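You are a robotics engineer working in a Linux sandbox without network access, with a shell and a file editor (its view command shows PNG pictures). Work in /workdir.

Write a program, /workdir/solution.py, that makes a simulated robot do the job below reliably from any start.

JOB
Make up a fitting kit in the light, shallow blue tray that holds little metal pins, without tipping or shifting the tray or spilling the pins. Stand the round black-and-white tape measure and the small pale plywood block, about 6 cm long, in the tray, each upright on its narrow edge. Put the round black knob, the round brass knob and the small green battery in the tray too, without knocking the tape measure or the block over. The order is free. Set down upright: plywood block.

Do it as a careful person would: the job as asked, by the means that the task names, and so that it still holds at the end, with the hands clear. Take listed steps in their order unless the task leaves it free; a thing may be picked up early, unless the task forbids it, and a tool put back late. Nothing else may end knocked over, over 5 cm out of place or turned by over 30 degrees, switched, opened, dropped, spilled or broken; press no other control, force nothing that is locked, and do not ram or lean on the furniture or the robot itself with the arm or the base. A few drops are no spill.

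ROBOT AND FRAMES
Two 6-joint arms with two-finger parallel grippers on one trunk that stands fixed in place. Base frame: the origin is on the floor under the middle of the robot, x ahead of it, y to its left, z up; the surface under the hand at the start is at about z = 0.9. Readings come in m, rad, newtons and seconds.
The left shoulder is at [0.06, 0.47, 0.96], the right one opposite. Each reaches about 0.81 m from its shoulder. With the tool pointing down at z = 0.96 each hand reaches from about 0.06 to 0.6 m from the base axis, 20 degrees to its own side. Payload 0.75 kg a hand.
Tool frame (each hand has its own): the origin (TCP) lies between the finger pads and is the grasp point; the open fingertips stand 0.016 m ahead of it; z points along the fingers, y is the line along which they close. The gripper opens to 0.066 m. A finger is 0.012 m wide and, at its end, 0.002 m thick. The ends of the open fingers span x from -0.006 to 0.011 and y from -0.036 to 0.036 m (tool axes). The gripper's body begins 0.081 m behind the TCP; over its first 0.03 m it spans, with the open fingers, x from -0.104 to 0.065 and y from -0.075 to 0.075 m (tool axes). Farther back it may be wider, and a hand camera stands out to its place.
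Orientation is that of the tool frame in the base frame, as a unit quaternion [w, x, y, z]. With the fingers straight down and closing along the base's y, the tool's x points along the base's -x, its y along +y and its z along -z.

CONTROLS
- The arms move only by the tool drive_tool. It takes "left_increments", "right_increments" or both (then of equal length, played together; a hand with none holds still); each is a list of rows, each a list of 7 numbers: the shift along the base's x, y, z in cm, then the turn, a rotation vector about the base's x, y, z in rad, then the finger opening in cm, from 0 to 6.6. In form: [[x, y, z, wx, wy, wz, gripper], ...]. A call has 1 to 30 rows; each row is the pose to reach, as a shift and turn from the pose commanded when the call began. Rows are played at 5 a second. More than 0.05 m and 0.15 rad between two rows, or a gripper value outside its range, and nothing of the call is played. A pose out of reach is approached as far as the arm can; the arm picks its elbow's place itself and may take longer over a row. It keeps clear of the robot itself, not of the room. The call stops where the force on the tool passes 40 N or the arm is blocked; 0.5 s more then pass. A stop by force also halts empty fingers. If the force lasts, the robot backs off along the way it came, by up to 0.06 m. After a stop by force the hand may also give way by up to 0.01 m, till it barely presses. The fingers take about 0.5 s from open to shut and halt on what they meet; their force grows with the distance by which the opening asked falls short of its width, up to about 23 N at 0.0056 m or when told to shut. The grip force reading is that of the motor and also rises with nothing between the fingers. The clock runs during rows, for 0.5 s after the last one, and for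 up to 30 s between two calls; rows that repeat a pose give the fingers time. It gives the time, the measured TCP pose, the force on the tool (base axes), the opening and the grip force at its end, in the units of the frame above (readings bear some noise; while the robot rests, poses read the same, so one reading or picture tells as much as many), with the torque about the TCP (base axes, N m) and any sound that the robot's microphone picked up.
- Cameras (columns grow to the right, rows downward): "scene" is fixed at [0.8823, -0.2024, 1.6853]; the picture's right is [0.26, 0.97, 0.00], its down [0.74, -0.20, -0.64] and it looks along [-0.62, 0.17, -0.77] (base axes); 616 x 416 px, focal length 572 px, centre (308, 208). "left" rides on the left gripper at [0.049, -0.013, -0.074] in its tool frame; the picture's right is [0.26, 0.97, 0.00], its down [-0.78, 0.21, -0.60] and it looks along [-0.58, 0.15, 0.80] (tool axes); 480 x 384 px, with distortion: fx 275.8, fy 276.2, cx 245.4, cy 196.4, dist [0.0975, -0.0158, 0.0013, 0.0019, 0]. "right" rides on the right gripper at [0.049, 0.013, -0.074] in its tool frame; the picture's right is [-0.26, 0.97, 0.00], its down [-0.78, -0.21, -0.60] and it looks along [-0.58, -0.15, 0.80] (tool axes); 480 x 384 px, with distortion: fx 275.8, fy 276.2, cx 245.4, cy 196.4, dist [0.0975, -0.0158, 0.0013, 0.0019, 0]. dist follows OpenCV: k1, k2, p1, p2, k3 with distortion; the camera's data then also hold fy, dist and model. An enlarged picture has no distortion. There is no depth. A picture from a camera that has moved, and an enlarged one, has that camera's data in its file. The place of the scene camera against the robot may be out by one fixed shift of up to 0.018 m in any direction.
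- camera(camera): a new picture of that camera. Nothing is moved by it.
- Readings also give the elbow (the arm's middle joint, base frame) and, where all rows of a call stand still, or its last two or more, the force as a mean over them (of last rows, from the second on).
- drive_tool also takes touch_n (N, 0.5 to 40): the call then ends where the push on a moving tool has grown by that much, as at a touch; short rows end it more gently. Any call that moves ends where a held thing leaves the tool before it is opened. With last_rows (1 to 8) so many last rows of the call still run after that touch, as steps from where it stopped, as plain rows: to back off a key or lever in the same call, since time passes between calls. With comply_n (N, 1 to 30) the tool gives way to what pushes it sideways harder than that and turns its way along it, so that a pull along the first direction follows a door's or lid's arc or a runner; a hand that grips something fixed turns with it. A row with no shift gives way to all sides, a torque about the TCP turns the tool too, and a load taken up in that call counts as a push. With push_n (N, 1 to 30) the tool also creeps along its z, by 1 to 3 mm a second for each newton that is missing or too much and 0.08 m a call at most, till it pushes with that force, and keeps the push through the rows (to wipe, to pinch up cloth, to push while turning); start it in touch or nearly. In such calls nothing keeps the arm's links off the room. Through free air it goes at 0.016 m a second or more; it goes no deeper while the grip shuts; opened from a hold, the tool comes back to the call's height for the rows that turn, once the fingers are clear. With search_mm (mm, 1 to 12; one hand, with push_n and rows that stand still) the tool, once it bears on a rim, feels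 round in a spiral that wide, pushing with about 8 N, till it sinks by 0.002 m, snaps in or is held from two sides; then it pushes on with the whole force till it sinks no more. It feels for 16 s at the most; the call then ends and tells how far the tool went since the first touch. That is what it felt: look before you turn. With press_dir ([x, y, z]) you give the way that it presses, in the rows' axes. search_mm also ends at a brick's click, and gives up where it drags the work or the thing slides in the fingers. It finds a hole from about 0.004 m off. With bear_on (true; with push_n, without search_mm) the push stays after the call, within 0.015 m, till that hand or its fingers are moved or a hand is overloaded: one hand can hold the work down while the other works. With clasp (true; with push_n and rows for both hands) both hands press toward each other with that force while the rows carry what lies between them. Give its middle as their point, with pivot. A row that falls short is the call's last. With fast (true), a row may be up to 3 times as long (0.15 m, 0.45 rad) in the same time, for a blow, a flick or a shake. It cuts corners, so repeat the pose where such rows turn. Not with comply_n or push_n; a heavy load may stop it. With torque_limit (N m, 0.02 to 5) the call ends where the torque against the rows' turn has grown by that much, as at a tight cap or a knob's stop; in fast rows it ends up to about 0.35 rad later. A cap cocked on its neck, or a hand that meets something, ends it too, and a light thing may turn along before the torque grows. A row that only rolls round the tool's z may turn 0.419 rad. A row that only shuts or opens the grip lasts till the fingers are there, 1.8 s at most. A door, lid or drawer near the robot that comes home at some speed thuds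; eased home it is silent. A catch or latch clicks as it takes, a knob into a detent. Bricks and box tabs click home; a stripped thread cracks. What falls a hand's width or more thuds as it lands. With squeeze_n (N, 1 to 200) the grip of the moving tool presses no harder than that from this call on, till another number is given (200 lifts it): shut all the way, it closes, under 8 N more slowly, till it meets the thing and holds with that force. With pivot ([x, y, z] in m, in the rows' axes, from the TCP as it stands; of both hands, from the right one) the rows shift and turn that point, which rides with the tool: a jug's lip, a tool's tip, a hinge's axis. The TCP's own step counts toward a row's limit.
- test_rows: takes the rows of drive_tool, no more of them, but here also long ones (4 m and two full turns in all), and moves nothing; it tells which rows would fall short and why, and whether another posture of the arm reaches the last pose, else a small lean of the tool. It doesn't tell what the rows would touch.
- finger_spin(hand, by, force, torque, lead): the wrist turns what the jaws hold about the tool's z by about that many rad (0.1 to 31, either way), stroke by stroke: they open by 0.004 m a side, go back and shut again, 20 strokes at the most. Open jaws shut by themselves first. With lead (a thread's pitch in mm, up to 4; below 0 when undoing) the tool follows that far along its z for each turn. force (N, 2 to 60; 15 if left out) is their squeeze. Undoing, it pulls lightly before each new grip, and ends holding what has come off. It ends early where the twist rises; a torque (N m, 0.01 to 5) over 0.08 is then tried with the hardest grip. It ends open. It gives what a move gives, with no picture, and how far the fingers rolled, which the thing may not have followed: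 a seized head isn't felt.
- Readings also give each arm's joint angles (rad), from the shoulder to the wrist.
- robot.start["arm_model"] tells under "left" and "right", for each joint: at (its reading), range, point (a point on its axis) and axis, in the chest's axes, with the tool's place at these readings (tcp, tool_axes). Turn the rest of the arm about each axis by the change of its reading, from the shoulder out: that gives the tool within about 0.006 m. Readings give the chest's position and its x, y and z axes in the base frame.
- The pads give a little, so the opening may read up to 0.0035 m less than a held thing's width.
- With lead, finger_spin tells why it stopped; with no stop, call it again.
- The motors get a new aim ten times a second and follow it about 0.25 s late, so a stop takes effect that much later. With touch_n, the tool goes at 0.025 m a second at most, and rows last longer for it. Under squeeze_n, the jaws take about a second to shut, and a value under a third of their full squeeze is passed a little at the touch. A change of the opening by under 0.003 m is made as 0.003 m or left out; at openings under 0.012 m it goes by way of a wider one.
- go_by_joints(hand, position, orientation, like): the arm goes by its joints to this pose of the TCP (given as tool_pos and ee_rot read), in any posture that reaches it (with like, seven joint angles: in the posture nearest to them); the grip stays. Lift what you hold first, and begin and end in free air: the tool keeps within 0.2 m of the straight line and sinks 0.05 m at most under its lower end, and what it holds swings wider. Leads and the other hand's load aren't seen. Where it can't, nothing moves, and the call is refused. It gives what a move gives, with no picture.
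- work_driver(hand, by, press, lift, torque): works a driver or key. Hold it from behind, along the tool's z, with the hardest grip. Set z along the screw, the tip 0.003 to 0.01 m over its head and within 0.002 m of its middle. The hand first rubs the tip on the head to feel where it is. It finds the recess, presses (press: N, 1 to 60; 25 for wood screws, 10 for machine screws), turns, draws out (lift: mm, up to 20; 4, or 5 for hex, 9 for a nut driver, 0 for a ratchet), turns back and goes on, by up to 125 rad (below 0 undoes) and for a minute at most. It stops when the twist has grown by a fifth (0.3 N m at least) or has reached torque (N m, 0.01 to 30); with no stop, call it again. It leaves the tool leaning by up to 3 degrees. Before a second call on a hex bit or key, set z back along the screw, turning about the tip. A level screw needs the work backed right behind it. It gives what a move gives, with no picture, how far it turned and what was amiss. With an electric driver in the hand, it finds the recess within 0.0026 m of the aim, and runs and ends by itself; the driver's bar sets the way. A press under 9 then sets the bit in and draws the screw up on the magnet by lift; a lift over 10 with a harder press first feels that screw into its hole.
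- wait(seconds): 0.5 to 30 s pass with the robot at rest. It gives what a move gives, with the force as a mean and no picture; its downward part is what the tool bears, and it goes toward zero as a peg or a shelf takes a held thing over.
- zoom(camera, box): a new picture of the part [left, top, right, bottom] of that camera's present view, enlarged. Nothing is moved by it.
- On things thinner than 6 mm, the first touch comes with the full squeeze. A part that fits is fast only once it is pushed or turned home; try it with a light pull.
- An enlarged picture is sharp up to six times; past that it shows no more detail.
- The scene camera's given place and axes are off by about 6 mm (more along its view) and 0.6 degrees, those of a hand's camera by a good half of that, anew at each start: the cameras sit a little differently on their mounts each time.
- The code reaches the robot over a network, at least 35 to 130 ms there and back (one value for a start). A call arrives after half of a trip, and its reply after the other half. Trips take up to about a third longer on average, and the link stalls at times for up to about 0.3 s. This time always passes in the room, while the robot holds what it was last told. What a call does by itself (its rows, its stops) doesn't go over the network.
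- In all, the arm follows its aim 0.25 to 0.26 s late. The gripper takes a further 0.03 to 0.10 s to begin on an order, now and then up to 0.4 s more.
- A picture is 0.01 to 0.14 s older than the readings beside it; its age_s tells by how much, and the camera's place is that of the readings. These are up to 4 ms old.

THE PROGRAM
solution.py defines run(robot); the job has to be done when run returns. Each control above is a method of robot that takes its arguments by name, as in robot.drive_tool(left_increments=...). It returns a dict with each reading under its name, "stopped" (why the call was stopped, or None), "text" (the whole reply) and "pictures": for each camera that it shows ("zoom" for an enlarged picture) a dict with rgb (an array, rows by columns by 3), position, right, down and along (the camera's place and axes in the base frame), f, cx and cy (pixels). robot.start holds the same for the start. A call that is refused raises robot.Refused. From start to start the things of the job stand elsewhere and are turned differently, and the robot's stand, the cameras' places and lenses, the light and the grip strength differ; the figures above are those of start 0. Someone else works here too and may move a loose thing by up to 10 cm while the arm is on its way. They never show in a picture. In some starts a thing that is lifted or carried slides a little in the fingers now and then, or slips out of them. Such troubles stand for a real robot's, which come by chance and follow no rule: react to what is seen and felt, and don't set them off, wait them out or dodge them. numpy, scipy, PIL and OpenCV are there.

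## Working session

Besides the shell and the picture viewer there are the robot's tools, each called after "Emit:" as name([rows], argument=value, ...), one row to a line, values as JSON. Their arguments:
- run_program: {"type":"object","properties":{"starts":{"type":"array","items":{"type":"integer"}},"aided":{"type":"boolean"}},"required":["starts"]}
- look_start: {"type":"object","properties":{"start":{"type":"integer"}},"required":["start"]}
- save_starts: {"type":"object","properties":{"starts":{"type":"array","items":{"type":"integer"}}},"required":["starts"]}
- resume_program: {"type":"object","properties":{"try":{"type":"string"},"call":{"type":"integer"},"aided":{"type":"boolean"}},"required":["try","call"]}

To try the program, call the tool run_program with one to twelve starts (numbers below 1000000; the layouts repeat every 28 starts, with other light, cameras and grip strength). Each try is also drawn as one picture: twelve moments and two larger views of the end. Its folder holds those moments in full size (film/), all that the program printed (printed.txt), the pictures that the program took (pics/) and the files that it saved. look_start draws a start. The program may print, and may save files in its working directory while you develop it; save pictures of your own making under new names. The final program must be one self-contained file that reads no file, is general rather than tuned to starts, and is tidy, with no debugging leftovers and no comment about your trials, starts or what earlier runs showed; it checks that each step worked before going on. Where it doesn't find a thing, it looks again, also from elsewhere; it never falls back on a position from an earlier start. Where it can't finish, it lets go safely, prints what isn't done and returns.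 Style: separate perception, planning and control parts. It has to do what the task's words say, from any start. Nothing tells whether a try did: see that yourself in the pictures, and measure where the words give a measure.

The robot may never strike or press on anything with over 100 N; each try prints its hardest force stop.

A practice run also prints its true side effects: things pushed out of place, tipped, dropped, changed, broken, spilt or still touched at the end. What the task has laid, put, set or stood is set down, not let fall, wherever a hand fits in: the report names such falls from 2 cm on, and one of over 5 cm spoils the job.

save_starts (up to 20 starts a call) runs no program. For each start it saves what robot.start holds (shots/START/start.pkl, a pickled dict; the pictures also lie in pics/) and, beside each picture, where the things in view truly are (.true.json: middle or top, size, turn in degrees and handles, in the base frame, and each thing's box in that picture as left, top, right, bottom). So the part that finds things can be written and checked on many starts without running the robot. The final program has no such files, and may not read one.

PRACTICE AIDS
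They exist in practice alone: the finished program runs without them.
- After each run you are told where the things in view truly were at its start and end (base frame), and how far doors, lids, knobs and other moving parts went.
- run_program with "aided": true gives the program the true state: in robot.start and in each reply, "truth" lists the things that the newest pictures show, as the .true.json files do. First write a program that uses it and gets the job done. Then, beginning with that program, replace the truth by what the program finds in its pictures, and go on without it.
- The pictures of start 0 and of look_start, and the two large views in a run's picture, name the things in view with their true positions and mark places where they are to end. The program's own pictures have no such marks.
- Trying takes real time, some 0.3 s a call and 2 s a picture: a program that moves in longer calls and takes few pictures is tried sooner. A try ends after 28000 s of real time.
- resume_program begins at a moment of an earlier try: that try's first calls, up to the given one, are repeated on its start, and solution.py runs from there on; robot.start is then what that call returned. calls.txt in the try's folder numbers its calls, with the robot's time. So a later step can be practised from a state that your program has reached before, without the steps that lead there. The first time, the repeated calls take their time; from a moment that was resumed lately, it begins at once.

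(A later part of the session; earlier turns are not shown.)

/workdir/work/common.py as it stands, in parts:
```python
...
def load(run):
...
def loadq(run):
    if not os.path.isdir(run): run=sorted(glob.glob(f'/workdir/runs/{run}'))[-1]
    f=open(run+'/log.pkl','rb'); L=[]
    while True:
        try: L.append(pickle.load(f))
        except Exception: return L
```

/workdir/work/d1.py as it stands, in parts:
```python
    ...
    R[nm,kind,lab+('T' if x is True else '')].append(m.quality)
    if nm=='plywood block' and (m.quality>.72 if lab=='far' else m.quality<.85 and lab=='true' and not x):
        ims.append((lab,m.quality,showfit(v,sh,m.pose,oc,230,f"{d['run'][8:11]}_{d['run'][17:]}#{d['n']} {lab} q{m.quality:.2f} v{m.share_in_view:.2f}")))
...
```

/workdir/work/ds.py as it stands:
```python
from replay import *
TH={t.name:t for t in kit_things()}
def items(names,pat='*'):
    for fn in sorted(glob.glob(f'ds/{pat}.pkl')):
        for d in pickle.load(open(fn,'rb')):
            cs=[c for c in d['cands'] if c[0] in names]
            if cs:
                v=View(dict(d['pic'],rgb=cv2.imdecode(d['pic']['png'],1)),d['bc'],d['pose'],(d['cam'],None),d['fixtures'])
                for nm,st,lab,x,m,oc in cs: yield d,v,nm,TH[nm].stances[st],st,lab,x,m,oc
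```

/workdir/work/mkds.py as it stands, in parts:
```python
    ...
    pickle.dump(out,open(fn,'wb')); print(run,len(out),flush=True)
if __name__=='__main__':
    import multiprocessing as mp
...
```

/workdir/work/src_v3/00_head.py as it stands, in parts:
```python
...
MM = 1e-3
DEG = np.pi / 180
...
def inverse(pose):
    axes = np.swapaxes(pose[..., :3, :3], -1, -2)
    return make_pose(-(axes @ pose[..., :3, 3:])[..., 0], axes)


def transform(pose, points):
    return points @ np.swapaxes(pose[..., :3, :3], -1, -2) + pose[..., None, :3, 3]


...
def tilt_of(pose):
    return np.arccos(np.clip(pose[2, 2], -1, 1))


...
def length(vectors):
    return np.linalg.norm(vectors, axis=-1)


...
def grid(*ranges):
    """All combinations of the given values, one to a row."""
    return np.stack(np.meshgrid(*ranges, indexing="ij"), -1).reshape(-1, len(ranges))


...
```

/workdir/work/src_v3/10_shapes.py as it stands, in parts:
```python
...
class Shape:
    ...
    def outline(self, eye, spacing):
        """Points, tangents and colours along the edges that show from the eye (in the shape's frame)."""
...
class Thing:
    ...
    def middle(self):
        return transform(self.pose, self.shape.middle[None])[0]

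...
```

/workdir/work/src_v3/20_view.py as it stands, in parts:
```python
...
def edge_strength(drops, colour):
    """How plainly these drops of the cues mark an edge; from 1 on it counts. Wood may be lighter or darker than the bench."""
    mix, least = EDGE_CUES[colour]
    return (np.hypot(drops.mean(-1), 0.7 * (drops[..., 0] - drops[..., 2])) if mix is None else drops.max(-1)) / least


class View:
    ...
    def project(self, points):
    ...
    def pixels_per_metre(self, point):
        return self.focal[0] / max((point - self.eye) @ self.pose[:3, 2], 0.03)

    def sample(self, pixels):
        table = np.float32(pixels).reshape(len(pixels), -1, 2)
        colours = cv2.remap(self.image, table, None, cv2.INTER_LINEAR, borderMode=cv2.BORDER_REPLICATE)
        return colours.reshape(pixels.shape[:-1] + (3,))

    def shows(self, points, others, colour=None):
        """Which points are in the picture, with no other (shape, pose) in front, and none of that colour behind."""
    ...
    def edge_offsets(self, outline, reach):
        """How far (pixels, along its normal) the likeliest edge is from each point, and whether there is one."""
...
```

View /workdir/work/p.png

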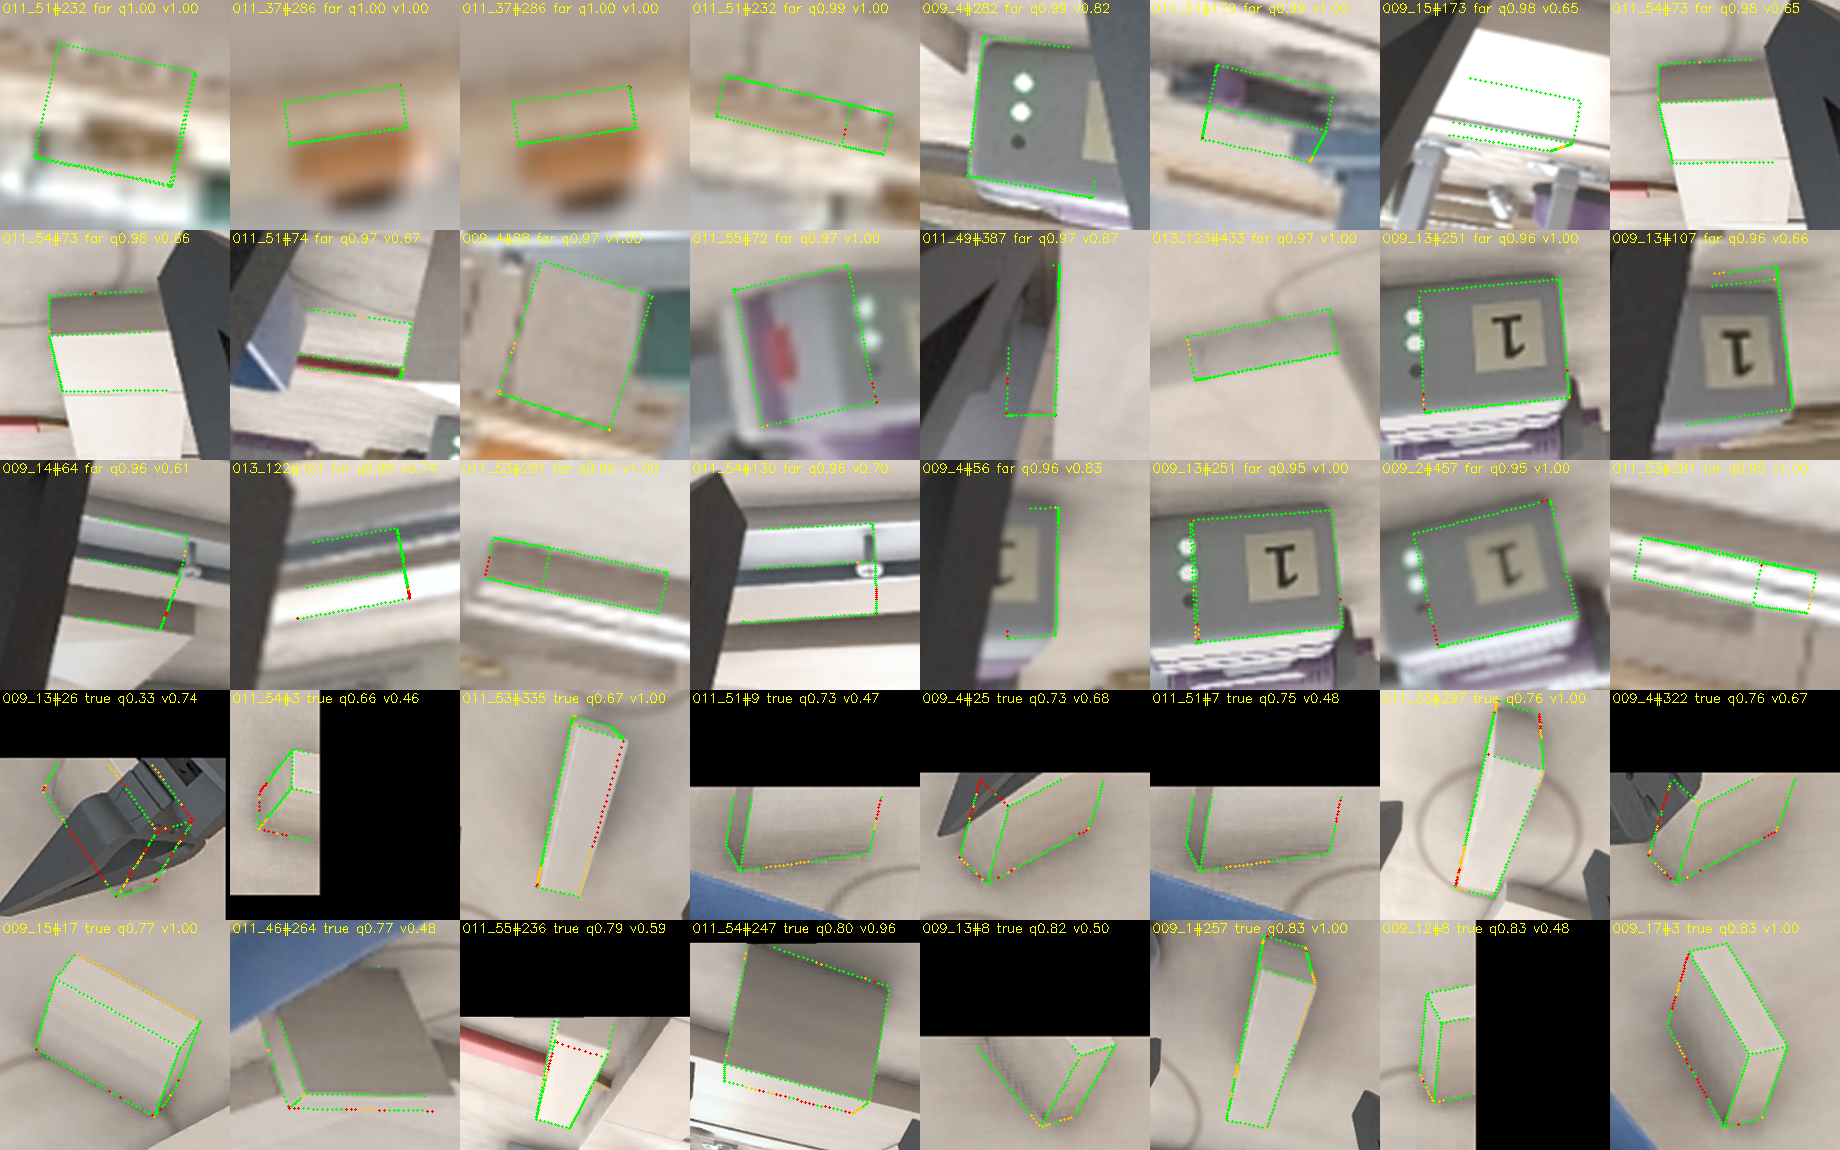

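```bash
cd /workdir/work && cat > d2.py <<'EOF'
from ds import *
def feats(v,sh,m,oc):
    pose=m.pose; ol=v.outline(sh,pose,oc); sc=v.pixels_per_metre(transform(pose,sh.middle[None])[0]); tol=max(1,.5*MM*sc)
    off,f=v.edge_offsets(ol,int(2*tol+.5)); close=f&(abs(off)<1.2*tol)
    c=ol.pixels+ol.normals*(off*close)[:,None]; n=ol.normals[:,None,None]; t=n[...,::-1]*[1,-1]
    a=np.arange(-8,9); P=v.sample(c[:,None,None]+n*a[:,None,None]+t*a[:,None])  # pt, across, along, rgb
    K=[.3,.7,0,-.7,-.3]
    A=edge_strength(ndimage.correlate1d(P[:,:,3:-3].mean(2),K,axis=1),'wood')
    B=edge_strength((P[:,6:11,10:14].mean((1,2))-P[:,6:11,3:7].mean((1,2)))*2.6/7,'wood')
    here=A[:,8]; side=np.minimum(A[:,2:5].mean(1),A[:,12:15].mean(1))
    F=dict(sup=np.average(close,weights=ol.extents),view=m.share_in_view,col=m.colour_share,px=sc*sh.radius)
    ori=close&(here>3*B); pro=close&(here>2*side); both=ori&pro
    loc=transform(inverse(pose),ol.points)-sh.middle; ax=np.argmin(np.abs(loc)/(sh.high-sh.middle),1)
    for k,g in (('cl',close),('ori',ori),('pro',pro),('both',both)):
        F[k]=np.average(g,weights=ol.extents)
        w=np.bincount(ax,ol.extents,3)/ol.extents.sum(); s=np.bincount(ax,ol.extents*g,3)/ol.extents.sum()
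        F[k+'min']=((s+.03)/(w+.03)).min()
    eye=transform(inverse(pose),v.eye[None])[0]; half=sh.high-sh.middle; pl=[];W=[];F['top']=F['hue']=F['gh']=np.nan; hues=[]
    for axis in range(3):
        g=np.insert(grid(*[np.linspace(-.75,.75,6)]*2),axis,np.sign(eye[axis]),1)*half+sh.middle
        w=(abs(eye[axis]-sh.middle[axis])-half[axis])/length(eye)/half[axis]
        pts=transform(pose,g); pts=pts[v.shows(pts,oc)]
        if w>0 and len(pts)>3:
            C=v.sample(v.project(pts)); md=np.median(C,0); pl.append(np.abs(C/md-1).max(1)); W.append(np.full(len(C),w)); hues.append(C)
            if axis==2: F['top']=md.mean(); F['hue']=md[2]/md[0]; F['gh']=md[1]/md[0]
    if pl:
        pl=np.concatenate(pl);W=np.concatenate(W); C=np.vstack(hues)
        F['plain']=np.average(pl<.1,weights=W); F['plain2']=np.average(pl<.2,weights=W); F['ahue']=np.average(C[:,2]/C[:,0].clip(.01),weights=W); F['dark']=np.average(C.mean(1),weights=W)
    F['tilt']=tilt_of(pose)/DEG; F['z']=(pose[2,3]-.9)*1000
    return F
if __name__=='__main__':
    rows=[]
    for d,v,nm,sh,st,lab,x,m,oc in items(['plywood block']):
        kind='hand' if d['cam']!='scene' else 'close' if v.focal[0]>2200 else 'wide'
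        if m.quality>.65: rows.append((kind,lab+('T' if x is True else ''),feats(v,sh,m,oc)))
    pickle.dump(rows,open('d2.pkl','wb')); np.set_printoptions(precision=2)
    for f in rows[0][2]:
        print(f)
        for kind in('close','wide','hand'):
            print('   ',kind.ljust(5),*[f"{lab} {np.nanpercentile([r[2].get(f,np.nan) for r in rows if r[:2]==(kind,lab)],q)}" for lab,q in (('true',[0,3,10,50,100]),('trueT',[0,10,50,100]),('far',[10,50,90,97,100]))])
EOF
python d2.py
```

```text
sup
    close true [0.77 0.9  0.93 0.97 1.  ] trueT [0.89 0.98 1.   1.  ] far [0.66 0.71 0.82 0.86 0.95]
    wide  true [0.73 0.84 0.87 0.94 1.  ] trueT [0.91 0.95 0.99 1.  ] far [0.66 0.73 0.83 0.88 0.99]
    hand  true [0.67 0.78 0.83 0.93 1.  ] trueT [0.78 0.8  0.97 1.  ] far [0.74 0.85 0.96 0.99 1.  ]
view
    close true [0.39 0.49 0.66 1.   1.  ] trueT [0.45 0.56 0.86 1.  ] far [0.53 0.91 1.   1.   1.  ]
    wide  true [0.41 0.47 0.68 1.   1.  ] trueT [0.52 0.69 0.88 1.  ] far [0.56 1.   1.   1.   1.  ]
    hand  true [0.45 0.47 0.68 0.89 1.  ] trueT [0.6  0.6  0.66 0.72] far [0.55 0.74 1.   1.   1.  ]
col
    close true [1. 1. 1. 1. 1.] trueT [0.75 0.83 0.96 1.  ] far [0.81 1.   1.   1.   1.  ]
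    wide  true [0.89 1.   1.   1.   1.  ] trueT [0.8  0.83 0.96 1.  ] far [0.77 1.   1.   1.   1.  ]
    hand  true [1. 1. 1. 1. 1.] trueT [0.71 0.76 1.   1.  ] far [0.76 1.   1.   1.   1.  ]
px
    close true [ 67.56  68.78  72.32 105.06 131.77] trueT [ 97.32  98.87 115.79 152.81] far [ 88.65 117.71 128.27 151.23 153.2 ]
    wide  true [ 29.16  34.23  38.27  49.01 109.59] trueT [20.06 24.82 46.38 84.66] far [ 34.58  46.08  61.2   96.31 100.54]
    hand  true [25.66 35.43 48.34 74.35 87.16] trueT [22.51 22.56 33.75 39.94] far [ 16.11  37.01  63.46 102.55 114.82]
cl
    close true [0.77 0.9  0.93 0.97 1.  ] trueT [0.89 0.98 1.   1.  ] far [0.66 0.71 0.82 0.86 0.95]
    wide  true [0.73 0.84 0.87 0.94 1.  ] trueT [0.91 0.95 0.99 1.  ] far [0.66 0.73 0.83 0.88 0.99]
    hand  true [0.67 0.78 0.83 0.93 1.  ] trueT [0.78 0.8  0.97 1.  ] far [0.74 0.85 0.96 0.99 1.  ]
clmin
    close true [0.64 0.81 0.83 0.93 1.  ] trueT [0.85 0.93 0.99 1.  ] far [0.36 0.57 0.69 0.73 0.76]
    wide  true [0.34 0.66 0.75 0.88 1.  ] trueT [0.74 0.9  0.98 1.  ] far [0.35 0.55 0.74 0.83 0.94]
    hand  true [0.46 0.52 0.68 0.86 1.  ] trueT [0.5  0.67 0.95 1.  ] far [0.38 0.65 0.89 0.94 0.99]
ori
    close true [0.71 0.81 0.84 0.91 0.96] trueT [0.87 0.92 0.95 0.98] far [0.49 0.63 0.74 0.84 0.89]
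    wide  true [0.49 0.61 0.72 0.81 0.95] trueT [0.71 0.78 0.9  0.97] far [0.37 0.59 0.73 0.77 0.86]
    hand  true [0.65 0.67 0.7  0.86 0.97] trueT [0.42 0.48 0.77 0.85] far [0.49 0.68 0.83 0.87 0.93]
orimin
    close true [0.61 0.71 0.76 0.83 0.96] trueT [0.72 0.84 0.9  0.97] far [0.16 0.38 0.55 0.59 0.76]
    wide  true [0.25 0.44 0.51 0.67 0.94] trueT [0.3  0.66 0.78 0.96] far [0.14 0.27 0.55 0.61 0.69]
    hand  true [0.39 0.42 0.53 0.8  0.93] trueT [0.27 0.33 0.66 0.83] far [0.14 0.27 0.56 0.73 0.84]
pro
    close true [0.69 0.79 0.87 0.92 1.  ] trueT [0.89 0.98 1.   1.  ] far [0.57 0.65 0.75 0.81 0.86]
    wide  true [0.6  0.69 0.74 0.87 0.99] trueT [0.78 0.88 0.97 1.  ] far [0.42 0.64 0.76 0.81 0.94]
    hand  true [0.65 0.67 0.78 0.91 1.  ] trueT [0.63 0.64 0.94 0.97] far [0.56 0.75 0.9  0.94 0.97]
promin
    close true [0.54 0.71 0.76 0.84 1.  ] trueT [0.85 0.91 0.99 1.  ] far [0.25 0.47 0.6  0.64 0.71]
    wide  true [0.34 0.52 0.62 0.79 0.99] trueT [0.69 0.79 0.94 1.  ] far [0.25 0.42 0.65 0.7  0.82]
    hand  true [0.46 0.49 0.57 0.85 1.  ] trueT [0.17 0.27 0.85 0.95] far [0.27 0.53 0.76 0.85 0.94]
both
    close true [0.63 0.73 0.8  0.86 0.95] trueT [0.87 0.92 0.94 0.98] far [0.42 0.59 0.68 0.79 0.83]
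    wide  true [0.41 0.51 0.63 0.75 0.93] trueT [0.63 0.73 0.87 0.97] far [0.27 0.53 0.68 0.77 0.86]
    hand  true [0.56 0.59 0.67 0.85 0.97] trueT [0.28 0.34 0.76 0.85] far [0.38 0.61 0.82 0.84 0.93]
bothmin
    close true [0.53 0.64 0.7  0.78 0.95] trueT [0.72 0.82 0.9  0.97] far [0.15 0.35 0.52 0.59 0.71]
    wide  true [0.25 0.43 0.49 0.64 0.92] trueT [0.3  0.65 0.77 0.96] far [0.12 0.24 0.43 0.56 0.6 ]
    hand  true [0.39 0.42 0.5  0.79 0.93] trueT [0.17 0.21 0.64 0.83] far [0.13 0.25 0.54 0.65 0.84]
top
    close true [0.93 0.97 0.97 1.   1.05] trueT [1.01 1.02 1.04 1.08] far [0.49 0.76 1.04 1.05 1.26]
    wide  true [0.67 0.97 0.98 1.01 1.06] trueT [1.   1.02 1.05 1.09] far [0.44 0.75 1.05 1.1  1.15]
    hand  true [0.83 0.86 0.94 1.09 1.48] trueT [0.86 0.94 1.05 1.47] far [0.43 0.89 1.2  1.31 1.64]
hue
    close true [0.96 0.97 0.97 1.   1.01] trueT [0.99 1.   1.   1.03] far [0.88 0.99 1.04 1.31 1.73]
    wide  true [0.96 0.98 0.99 1.   1.03] trueT [0.99 0.99 1.   1.03] far [0.89 1.   1.09 1.5  2.09]
    hand  true [0.99 1.   1.   1.03 1.18] trueT [0.99 1.   1.01 1.08] far [0.9  1.02 1.21 1.25 1.59]
gh
    close true [0.98 0.98 0.99 1.   1.01] trueT [1.   1.   1.   1.01] far [0.92 1.   1.02 1.37 2.32]
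    wide  true [0.98 0.99 0.99 1.   1.01] trueT [0.99 1.   1.   1.02] far [0.93 1.   1.04 1.38 2.2 ]
    hand  true [1.   1.   1.   1.01 1.08] trueT [0.99 0.99 1.   1.05] far [0.95 1.01 1.1  1.12 1.69]
plain
    close true [0.4  0.47 0.54 0.68 1.  ] trueT [0.39 0.46 0.53 0.86] far [0.3  0.72 0.96 1.   1.  ]
    wide  true [0.36 0.48 0.53 0.73 0.96] trueT [0.33 0.42 0.56 0.75] far [0.33 0.71 0.91 0.97 1.  ]
    hand  true [0.45 0.58 0.66 0.86 1.  ] trueT [0.28 0.4  0.56 0.78] far [0.21 0.55 0.88 1.   1.  ]
plain2
    close true [0.72 0.72 0.8  0.96 1.  ] trueT [0.5  0.57 0.73 0.91] far [0.51 0.95 1.   1.   1.  ]
    wide  true [0.64 0.71 0.81 0.96 1.  ] trueT [0.47 0.56 0.68 0.93] far [0.52 0.91 1.   1.   1.  ]
    hand  true [0.8  0.92 0.95 1.   1.  ] trueT [0.52 0.53 0.85 1.  ] far [0.39 0.75 0.97 1.   1.  ]
ahue
    close true [0.91 0.92 0.93 0.96 0.99] trueT [0.97 0.99 1.01 1.06] far [0.9  0.98 1.08 1.22 1.38]
    wide  true [0.91 0.92 0.92 0.96 1.01] trueT [0.98 0.99 1.02 1.07] far [0.91 0.99 1.16 1.42 2.12]
    hand  true [0.85 0.85 0.91 0.98 1.03] trueT [1.02 1.02 1.04 1.07] far [0.95 1.04 1.16 1.2  1.33]
dark
    close true [0.7  0.76 0.77 0.86 1.  ] trueT [0.66 0.67 0.76 0.89] far [0.51 0.73 0.93 1.03 1.29]
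    wide  true [0.7  0.76 0.78 0.86 0.94] trueT [0.63 0.69 0.77 0.9 ] far [0.45 0.73 0.95 1.02 1.08]
    hand  true [0.48 0.55 0.59 0.83 1.19] trueT [0.52 0.57 0.69 0.83] far [0.51 0.79 1.03 1.19 1.56]
tilt
    close true [0.1  0.23 0.35 0.76 1.71] trueT [0.17 0.33 0.66 1.41] far [ 5.92 17.25 42.59 47.49 51.52]
    wide  true [0.34 0.39 0.55 0.95 4.64] trueT [0.2  0.4  0.85 2.64] far [ 4.9  13.48 31.52 42.11 47.42]
    hand  true [0.08 0.17 0.21 0.69 4.15] trueT [0.09 0.13 0.66 4.03] far [ 2.36  8.53 18.35 24.58 45.38]
z
    close true [-8.51 -7.95 -7.59 -4.57 -0.38] trueT [-1.59 -1.01  0.16  3.61] far [-30.41   3.47  49.52  86.11 104.83]
    wide  true [-6.65 -4.8  -3.78 -1.61  0.31] trueT [0.33 0.91 2.   4.14] far [-23.36  -0.33  16.81  24.93  66.29]
    hand  true [-5.27 -4.17 -3.37 -1.43  3.93] trueT [1.37 1.38 2.03 3.94] far [-8.07  1.79 16.15 21.88 74.66]
```

```bash
cd /workdir/work && cat > d3.py <<'EOF'
from ds import *
import scipy.linalg as sl
def feats(v,sh,m,oc):
    pose=m.pose; ol=v.outline(sh,pose,oc); sc=v.pixels_per_metre(transform(pose,sh.middle[None])[0]); tol=max(1,.5*MM*sc)
    if len(ol.pixels)<12: return None
    off,f=v.edge_offsets(ol,int(2*tol+.5)); close=f&(abs(off)<1.2*tol); G={'cl':close}
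    if sh.colour=='wood':
        c=ol.pixels+ol.normals*(off*close)[:,None]; n=ol.normals[:,None,None]; t=n[...,::-1]*[1,-1]
        a=np.arange(-8,9); P=v.sample(c[:,None,None]+n*a[:,None,None]+t*a[:,None]); K=[.3,.7,0,-.7,-.3]
        here=edge_strength(ndimage.correlate1d(P[:,:,3:-3].mean(2),K,axis=1),'wood')[:,8]
        B=edge_strength((P[:,8,9:14].mean(1)-P[:,8,3:8].mean(1)),'wood')
        for k in (.7,1,1.4,2): G[f'o{k}']=close&(here>k*B)
    F=dict(rest=m.quality/max(m.support,.01),tilt=tilt_of(pose)/DEG,z=(transform(pose,sh.corners)[:,2].min()-.9)*1000,px=sc*sh.radius,view=m.share_in_view)
    N=ol.normals
    for k,g in G.items():
        F[k]=np.average(g,weights=ol.extents); F[k+'e']=sl.eigvalsh(N.T@(N*(ol.extents*g)[:,None]),N.T@(N*ol.extents[:,None])+1e-6*np.eye(2))[0]
    return F
rows=[]
for d,v,nm,sh,st,lab,x,m,oc in items(TH):
    kind='hand' if d['cam']!='scene' else 'close' if v.focal[0]>2200 else 'wide'
    F=feats(v,sh,m,oc) if m.quality>.6 else None
    if F and F['px']>=20: rows.append((nm,kind,lab+('T' if x is True else ''),F))
pickle.dump(rows,open('d3.pkl','wb'))
EOF
python d3.py; cat > d4.py <<'EOF'
import pickle,numpy as np
np.set_printoptions(precision=2,linewidth=200,suppress=True)
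rows=pickle.load(open('d3.pkl','rb'))
def pen(F,T): return np.interp(max(F['tilt']/(12 if T else 4),abs(F['z'])/25),[1,2.5],[0,.25])
def show(nm,name,f):
    print(nm,name)
    for kind in('close','hand'):
        S={lab:np.array([f(r[3],lab=='trueT') for r in rows if r[:3]==(nm,kind,lab)] or [0]) for lab in('true','trueT','far','near')}
        print('   ',kind.ljust(5),*[f"{lab} {np.percentile(S[lab],q)}" for lab,q in (('true',[0,3,10,50]),('trueT',[0,10,50]),('far',[50,90,97,100]),('near',[50,90,100]))],'pass',(S['far']>np.percentile(S['true'],5)).sum(),len(S['far']))
for k in ('cl','o1','o2'):
    show('plywood block',k,lambda F,T:F[k]*F['rest'])
    show('plywood block',k+' mean',lambda F,T:(F[k]+F[k+'e'])/2*F['rest'])
    show('plywood block',k+' pen',lambda F,T:F[k]*F['rest']-pen(F,T))
    show('plywood block',k+' mean pen',lambda F,T:(F[k]+F[k+'e'])/2*F['rest']-pen(F,T))
for nm in ('black knob','tape measure','brass knob','battery'):
    show(nm,'cl',lambda F,T:F['cl']*F['rest'])
    show(nm,'mean pen',lambda F,T:(F['cl']+F['cle'])/2*F['rest']-pen(F,T))
    show(nm,'-tilt',lambda F,T:-F['tilt'])
EOF
python d4.py
```

```text
plywood block cl
    close true [0.77 0.88 0.9  0.97] trueT [0.89 0.96 1.  ] far [0.67 0.78 0.85 0.93] near [0.78 0.89 0.98] pass 2 102
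    hand  true [0.67 0.77 0.83 0.93] trueT [0.78 0.8  0.97] far [0.83 0.94 0.97 0.99] near [0.85 0.91 0.93] pass 112 173
plywood block cl mean
    close true [0.7  0.85 0.88 0.95] trueT [0.88 0.96 0.99] far [0.59 0.73 0.76 0.85] near [0.69 0.84 0.97] pass 0 102
    hand  true [0.63 0.7  0.79 0.91] trueT [0.74 0.74 0.96] far [0.69 0.9  0.96 0.98] near [0.78 0.8  0.82] pass 69 173
plywood block cl pen
    close true [0.77 0.88 0.9  0.97] trueT [0.89 0.96 1.  ] far [0.45 0.63 0.7  0.78] near [0.57 0.8  0.9 ] pass 0 102
    hand  true [0.67 0.77 0.83 0.93] trueT [0.78 0.8  0.97] far [0.65 0.89 0.93 0.98] near [0.74 0.91 0.93] pass 44 173
plywood block cl mean pen
    close true [0.7  0.85 0.88 0.95] trueT [0.88 0.96 0.99] far [0.37 0.55 0.63 0.74] near [0.51 0.72 0.85] pass 0 102
    hand  true [0.63 0.7  0.79 0.91] trueT [0.74 0.74 0.96] far [0.54 0.8  0.9  0.97] near [0.66 0.8  0.82] pass 24 173
plywood block o1
    close true [0.72 0.81 0.84 0.9 ] trueT [0.87 0.91 0.94] far [0.6  0.71 0.82 0.88] near [0.71 0.83 0.95] pass 3 102
    hand  true [0.65 0.67 0.71 0.88] trueT [0.45 0.52 0.81] far [0.68 0.83 0.87 0.91] near [0.73 0.87 0.89] pass 79 173
plywood block o1 mean
    close true [0.66 0.76 0.79 0.88] trueT [0.86 0.89 0.92] far [0.4  0.63 0.68 0.83] near [0.63 0.74 0.91] pass 1 102
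    hand  true [0.57 0.6  0.67 0.86] trueT [0.38 0.46 0.73] far [0.43 0.67 0.8  0.86] near [0.56 0.75 0.75] pass 25 173
plywood block o1 pen
    close true [0.72 0.81 0.84 0.9 ] trueT [0.87 0.91 0.94] far [0.36 0.51 0.63 0.72] near [0.51 0.73 0.83] pass 0 102
    hand  true [0.65 0.67 0.71 0.88] trueT [0.45 0.52 0.81] far [0.54 0.75 0.83 0.91] near [0.62 0.87 0.89] pass 29 173
plywood block o1 mean pen
    close true [0.66 0.76 0.79 0.88] trueT [0.86 0.89 0.92] far [0.2  0.4  0.52 0.68] near [0.42 0.66 0.71] pass 0 102
    hand  true [0.57 0.6  0.67 0.86] trueT [0.38 0.46 0.73] far [0.3  0.56 0.67 0.86] near [0.44 0.75 0.75] pass 8 173
plywood block o2
    close true [0.6  0.68 0.74 0.8 ] trueT [0.82 0.85 0.89] far [0.5  0.65 0.78 0.88] near [0.61 0.76 0.89] pass 6 102
    hand  true [0.47 0.55 0.65 0.82] trueT [0.36 0.4  0.67] far [0.62 0.79 0.83 0.91] near [0.68 0.82 0.86] pass 94 173
plywood block o2 mean
    close true [0.55 0.63 0.68 0.77] trueT [0.79 0.79 0.85] far [0.3  0.55 0.6  0.73] near [0.53 0.66 0.82] pass 1 102
    hand  true [0.32 0.51 0.6  0.79] trueT [0.29 0.36 0.59] far [0.36 0.59 0.71 0.73] near [0.51 0.69 0.71] pass 25 173
plywood block o2 pen
    close true [0.6  0.68 0.74 0.8 ] trueT [0.82 0.85 0.89] far [0.27 0.49 0.57 0.65] near [0.43 0.67 0.76] pass 0 102
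    hand  true [0.46 0.55 0.65 0.82] trueT [0.36 0.4  0.67] far [0.46 0.68 0.76 0.85] near [0.57 0.82 0.86] pass 39 173
plywood block o2 mean pen
    close true [0.55 0.63 0.68 0.77] trueT [0.79 0.79 0.85] far [0.07 0.33 0.4  0.6 ] near [0.33 0.59 0.65] pass 0 102
    hand  true [0.32 0.51 0.6  0.79] trueT [0.29 0.36 0.59] far [0.21 0.47 0.6  0.73] near [0.39 0.69 0.71] pass 8 173
black knob cl
    close true [0.9  0.93 0.97 0.99] trueT [0.85 0.93 0.98] far [0. 0. 0. 0.] near [0.85 1.   1.  ] pass 0 1
    hand  true [0.69 0.72 0.79 0.94] trueT [0.67 0.71 0.85] far [0.79 0.79 0.79 0.79] near [0.82 0.95 0.97] pass 1 1
black knob mean pen
    close true [0.89 0.9  0.96 0.99] trueT [0.84 0.91 0.97] far [0. 0. 0. 0.] near [0.67 0.75 1.  ] pass 0 1
    hand  true [0.57 0.6  0.72 0.91] trueT [0.56 0.62 0.83] far [0.59 0.59 0.59 0.59] near [0.58 0.72 0.96] pass 0 1
black knob -tilt
    close true [-1.02 -0.99 -0.82 -0.5 ] trueT [-14.07 -11.17  -0.58] far [0. 0. 0. 0.] near [-17.91  -3.68  -0.08] pass 1 1
    hand  true [-11.96 -10.55  -7.11  -0.49] trueT [-20.3  -13.91  -5.84] far [-7.53 -7.53 -7.53 -7.53] near [-9.99 -1.88 -0.29] pass 1 1
tape measure cl
    close true [0.79 0.81 0.82 0.88] trueT [0.65 0.7  0.84] far [0. 0. 0. 0.] near [0. 0. 0.] pass 0 1
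    hand  true [0.6  0.69 0.78 0.92] trueT [0.79 0.79 0.82] far [0. 0. 0. 0.] near [0. 0. 0.] pass 0 1
tape measure mean pen
    close true [0.75 0.77 0.79 0.86] trueT [0.59 0.66 0.83] far [0. 0. 0. 0.] near [0. 0. 0.] pass 0 1
    hand  true [0.56 0.62 0.69 0.9 ] trueT [0.74 0.74 0.76] far [0. 0. 0. 0.] near [0. 0. 0.] pass 0 1
tape measure -tilt
    close true [-5.27 -3.62 -1.96 -1.04] trueT [-3.77 -3.63 -2.35] far [0. 0. 0. 0.] near [0. 0. 0.] pass 1 1
    hand  true [-6.42 -4.39 -3.36 -1.67] trueT [-5.73 -5.57 -3.8 ] far [0. 0. 0. 0.] near [0. 0. 0.] pass 1 1
brass knob cl
    close true [0.81 0.81 0.89 1.  ] trueT [0.61 0.76 0.96] far [0. 0. 0. 0.] near [0. 0. 0.] pass 0 1
    hand  true [0.68 0.82 0.88 0.95] trueT [0.72 0.75 0.96] far [0. 0. 0. 0.] near [0. 0. 0.] pass 0 1
brass knob mean pen
    close true [0.73 0.74 0.85 1.  ] trueT [0.52 0.74 0.94] far [0. 0. 0. 0.] near [0. 0. 0.] pass 0 1
    hand  true [0.63 0.76 0.81 0.92] trueT [0.71 0.73 0.94] far [0. 0. 0. 0.] near [0. 0. 0.] pass 0 1
brass knob -tilt
    close true [-9.15 -5.95 -0.95 -0.47] trueT [-10.01  -6.69  -0.41] far [0. 0. 0. 0.] near [0. 0. 0.] pass 1 1
    hand  true [-9.34 -8.43 -2.26 -0.61] trueT [-6.91 -6.88 -1.1 ] far [0. 0. 0. 0.] near [0. 0. 0.] pass 1 1
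battery cl
    close true [0.9  0.94 0.99 1.  ] trueT [0.66 0.91 1.  ] far [0. 0. 0. 0.] near [0. 0. 0.] pass 0 1
    hand  true [0.94 0.95 0.99 1.  ] trueT [0.81 0.88 0.97] far [0. 0. 0. 0.] near [0. 0. 0.] pass 0 1
battery mean pen
    close true [0.9  0.94 0.99 1.  ] trueT [0.63 0.9  1.  ] far [0. 0. 0. 0.] near [0. 0. 0.] pass 0 1
    hand  true [0.94 0.95 0.98 1.  ] trueT [0.68 0.85 0.97] far [0. 0. 0. 0.] near [0. 0. 0.] pass 0 1
battery -tilt
    close true [-3.72 -2.78 -1.65 -0.82] trueT [-11.94  -3.91  -0.77] far [0. 0. 0. 0.] near [0. 0. 0.] pass 1 1
    hand  true [-1.32 -1.3  -1.08 -0.62] trueT [-2.03 -1.57 -0.56] far [0. 0. 0. 0.] near [0. 0. 0.] pass 1 1
```

```bash
cd /workdir/work && cat > q7.py <<'EOF'
from lib import *
rows=[]
for run in sorted(glob.glob('../runs/01[13]_*')+glob.glob('../runs/009_*')):
    L=loadq(run); last=L[0][2]; held=None; n=0
    for name,k,o in L:
        n+=name!='note'
        if name=='note' and k['tag']=='transfer': cur=k['name']
        if name=='note' and k['tag']=='open': held=k['hand'] if k['to']==0 else None
        if name=='drive_tool':
            if held and held+'_increments' in k:
                R=np.array(k[held+'_increments'])[:,:3]*10; P=np.array(last[held+'_tool_pos'])*1000+R
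                if length(R[-1,:2])>40:
                    d=R[-1,:2]/length(R[-1,:2]); rows.append((min(P[0,0],P[-1,0])-P[:,0].min(),P[:,0].min(),np.abs(R[:,0]*d[1]-R[:,1]*d[0]).max(),P[:,2].max(),len(R),cur,run[8:],n))
            last=o
A=np.array([r[:5] for r in rows]); print(len(A)); print(np.percentile(A,[0,10,50,90,100],axis=0))
for r in sorted(rows,reverse=True)[:8]: print(np.array(r[:5]),r[5:])
EOF
python q7.py; python slides.py 2>&1 | tail -40 | cut -c1-200; head -30 slides.py
```

```text
178
[[   0.   275.8    1.2  977.4    8. ]
 [   0.   319.2    3.1  988.5   14. ]
 [   0.   390.6   15.  1010.    28. ]
 [   3.5  478.8   60.2 1036.9   30. ]
 [  89.6  588.8  140.8 1064.1   30. ]]
[ 89.6 331.6 115.4 995.6  21. ] ('black knob', '009_start15', 79)
[ 78.4 433.6 122.8 992.9  21. ] ('battery', '009_start16', 83)
[ 56.1 350.4  77.6 997.3  20. ] ('black knob', '009_start1', 174)
[ 50.8 275.8 140.8 993.2  30. ] ('brass knob', '009_start17', 130)
[  47.   369.2   74.1 1014.1   29. ] ('brass knob', '009_start12', 86)
[ 45.7 331.6 124.5 996.1  30. ] ('black knob', '009_start16', 130)
[ 43.1 349.6  48.4 983.1  30. ] ('brass knob', '013_start144', 205)
[ 41.6 318.1 132.1 990.9  19. ] ('brass knob', '011_start51', 359)
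from replay import *
SN={'tray':'tray','tape measure':'tape','black knob':'blk','brass knob':'brs','plywood block':'ply','battery':'bat'}
for run in runs(sys.argv[1:]):
    L=loadq(run); out=[]; cur=None; held=False; n=-1
    for name,k,o in L:
        n+=name!='note'
        if name=='note':
            if k['tag']=='transfer': cur=k
            if k['tag']=='open' and k['to']==0: held=True; r0=r1=rel; out.append(SN[cur['name']])
            if k['tag']=='release': held=False
        if name=='drive_tool' and cur:
            x=[x for x in o.get('truth',[]) if NAMES.get(x['name'])==cur['name'] and 'centre' in x]
            if not x: continue
            P=toolpose(o,cur['hand']); rel=(x[0]['centre']-P[:3,3])*1e3; rel=np.append(rel,x[0].get('tilt',0))
            if held and abs(rel[2]-r1[2])>3.5: out.append(f"(#{n} dz{rel[2]-r1[2]:.0f} h{(x[0]['foot_top_z'][0]-.9)*1e3:.0f} t{r1[3]:.0f}>{rel[3]:.0f} w{o[cur['hand']+'_width']*1e3:.1f} f{o[cur['hand']+'_gripper_force']})")
            if held: r1=rel
    if out: print(run[8:],' '.join(out))
```

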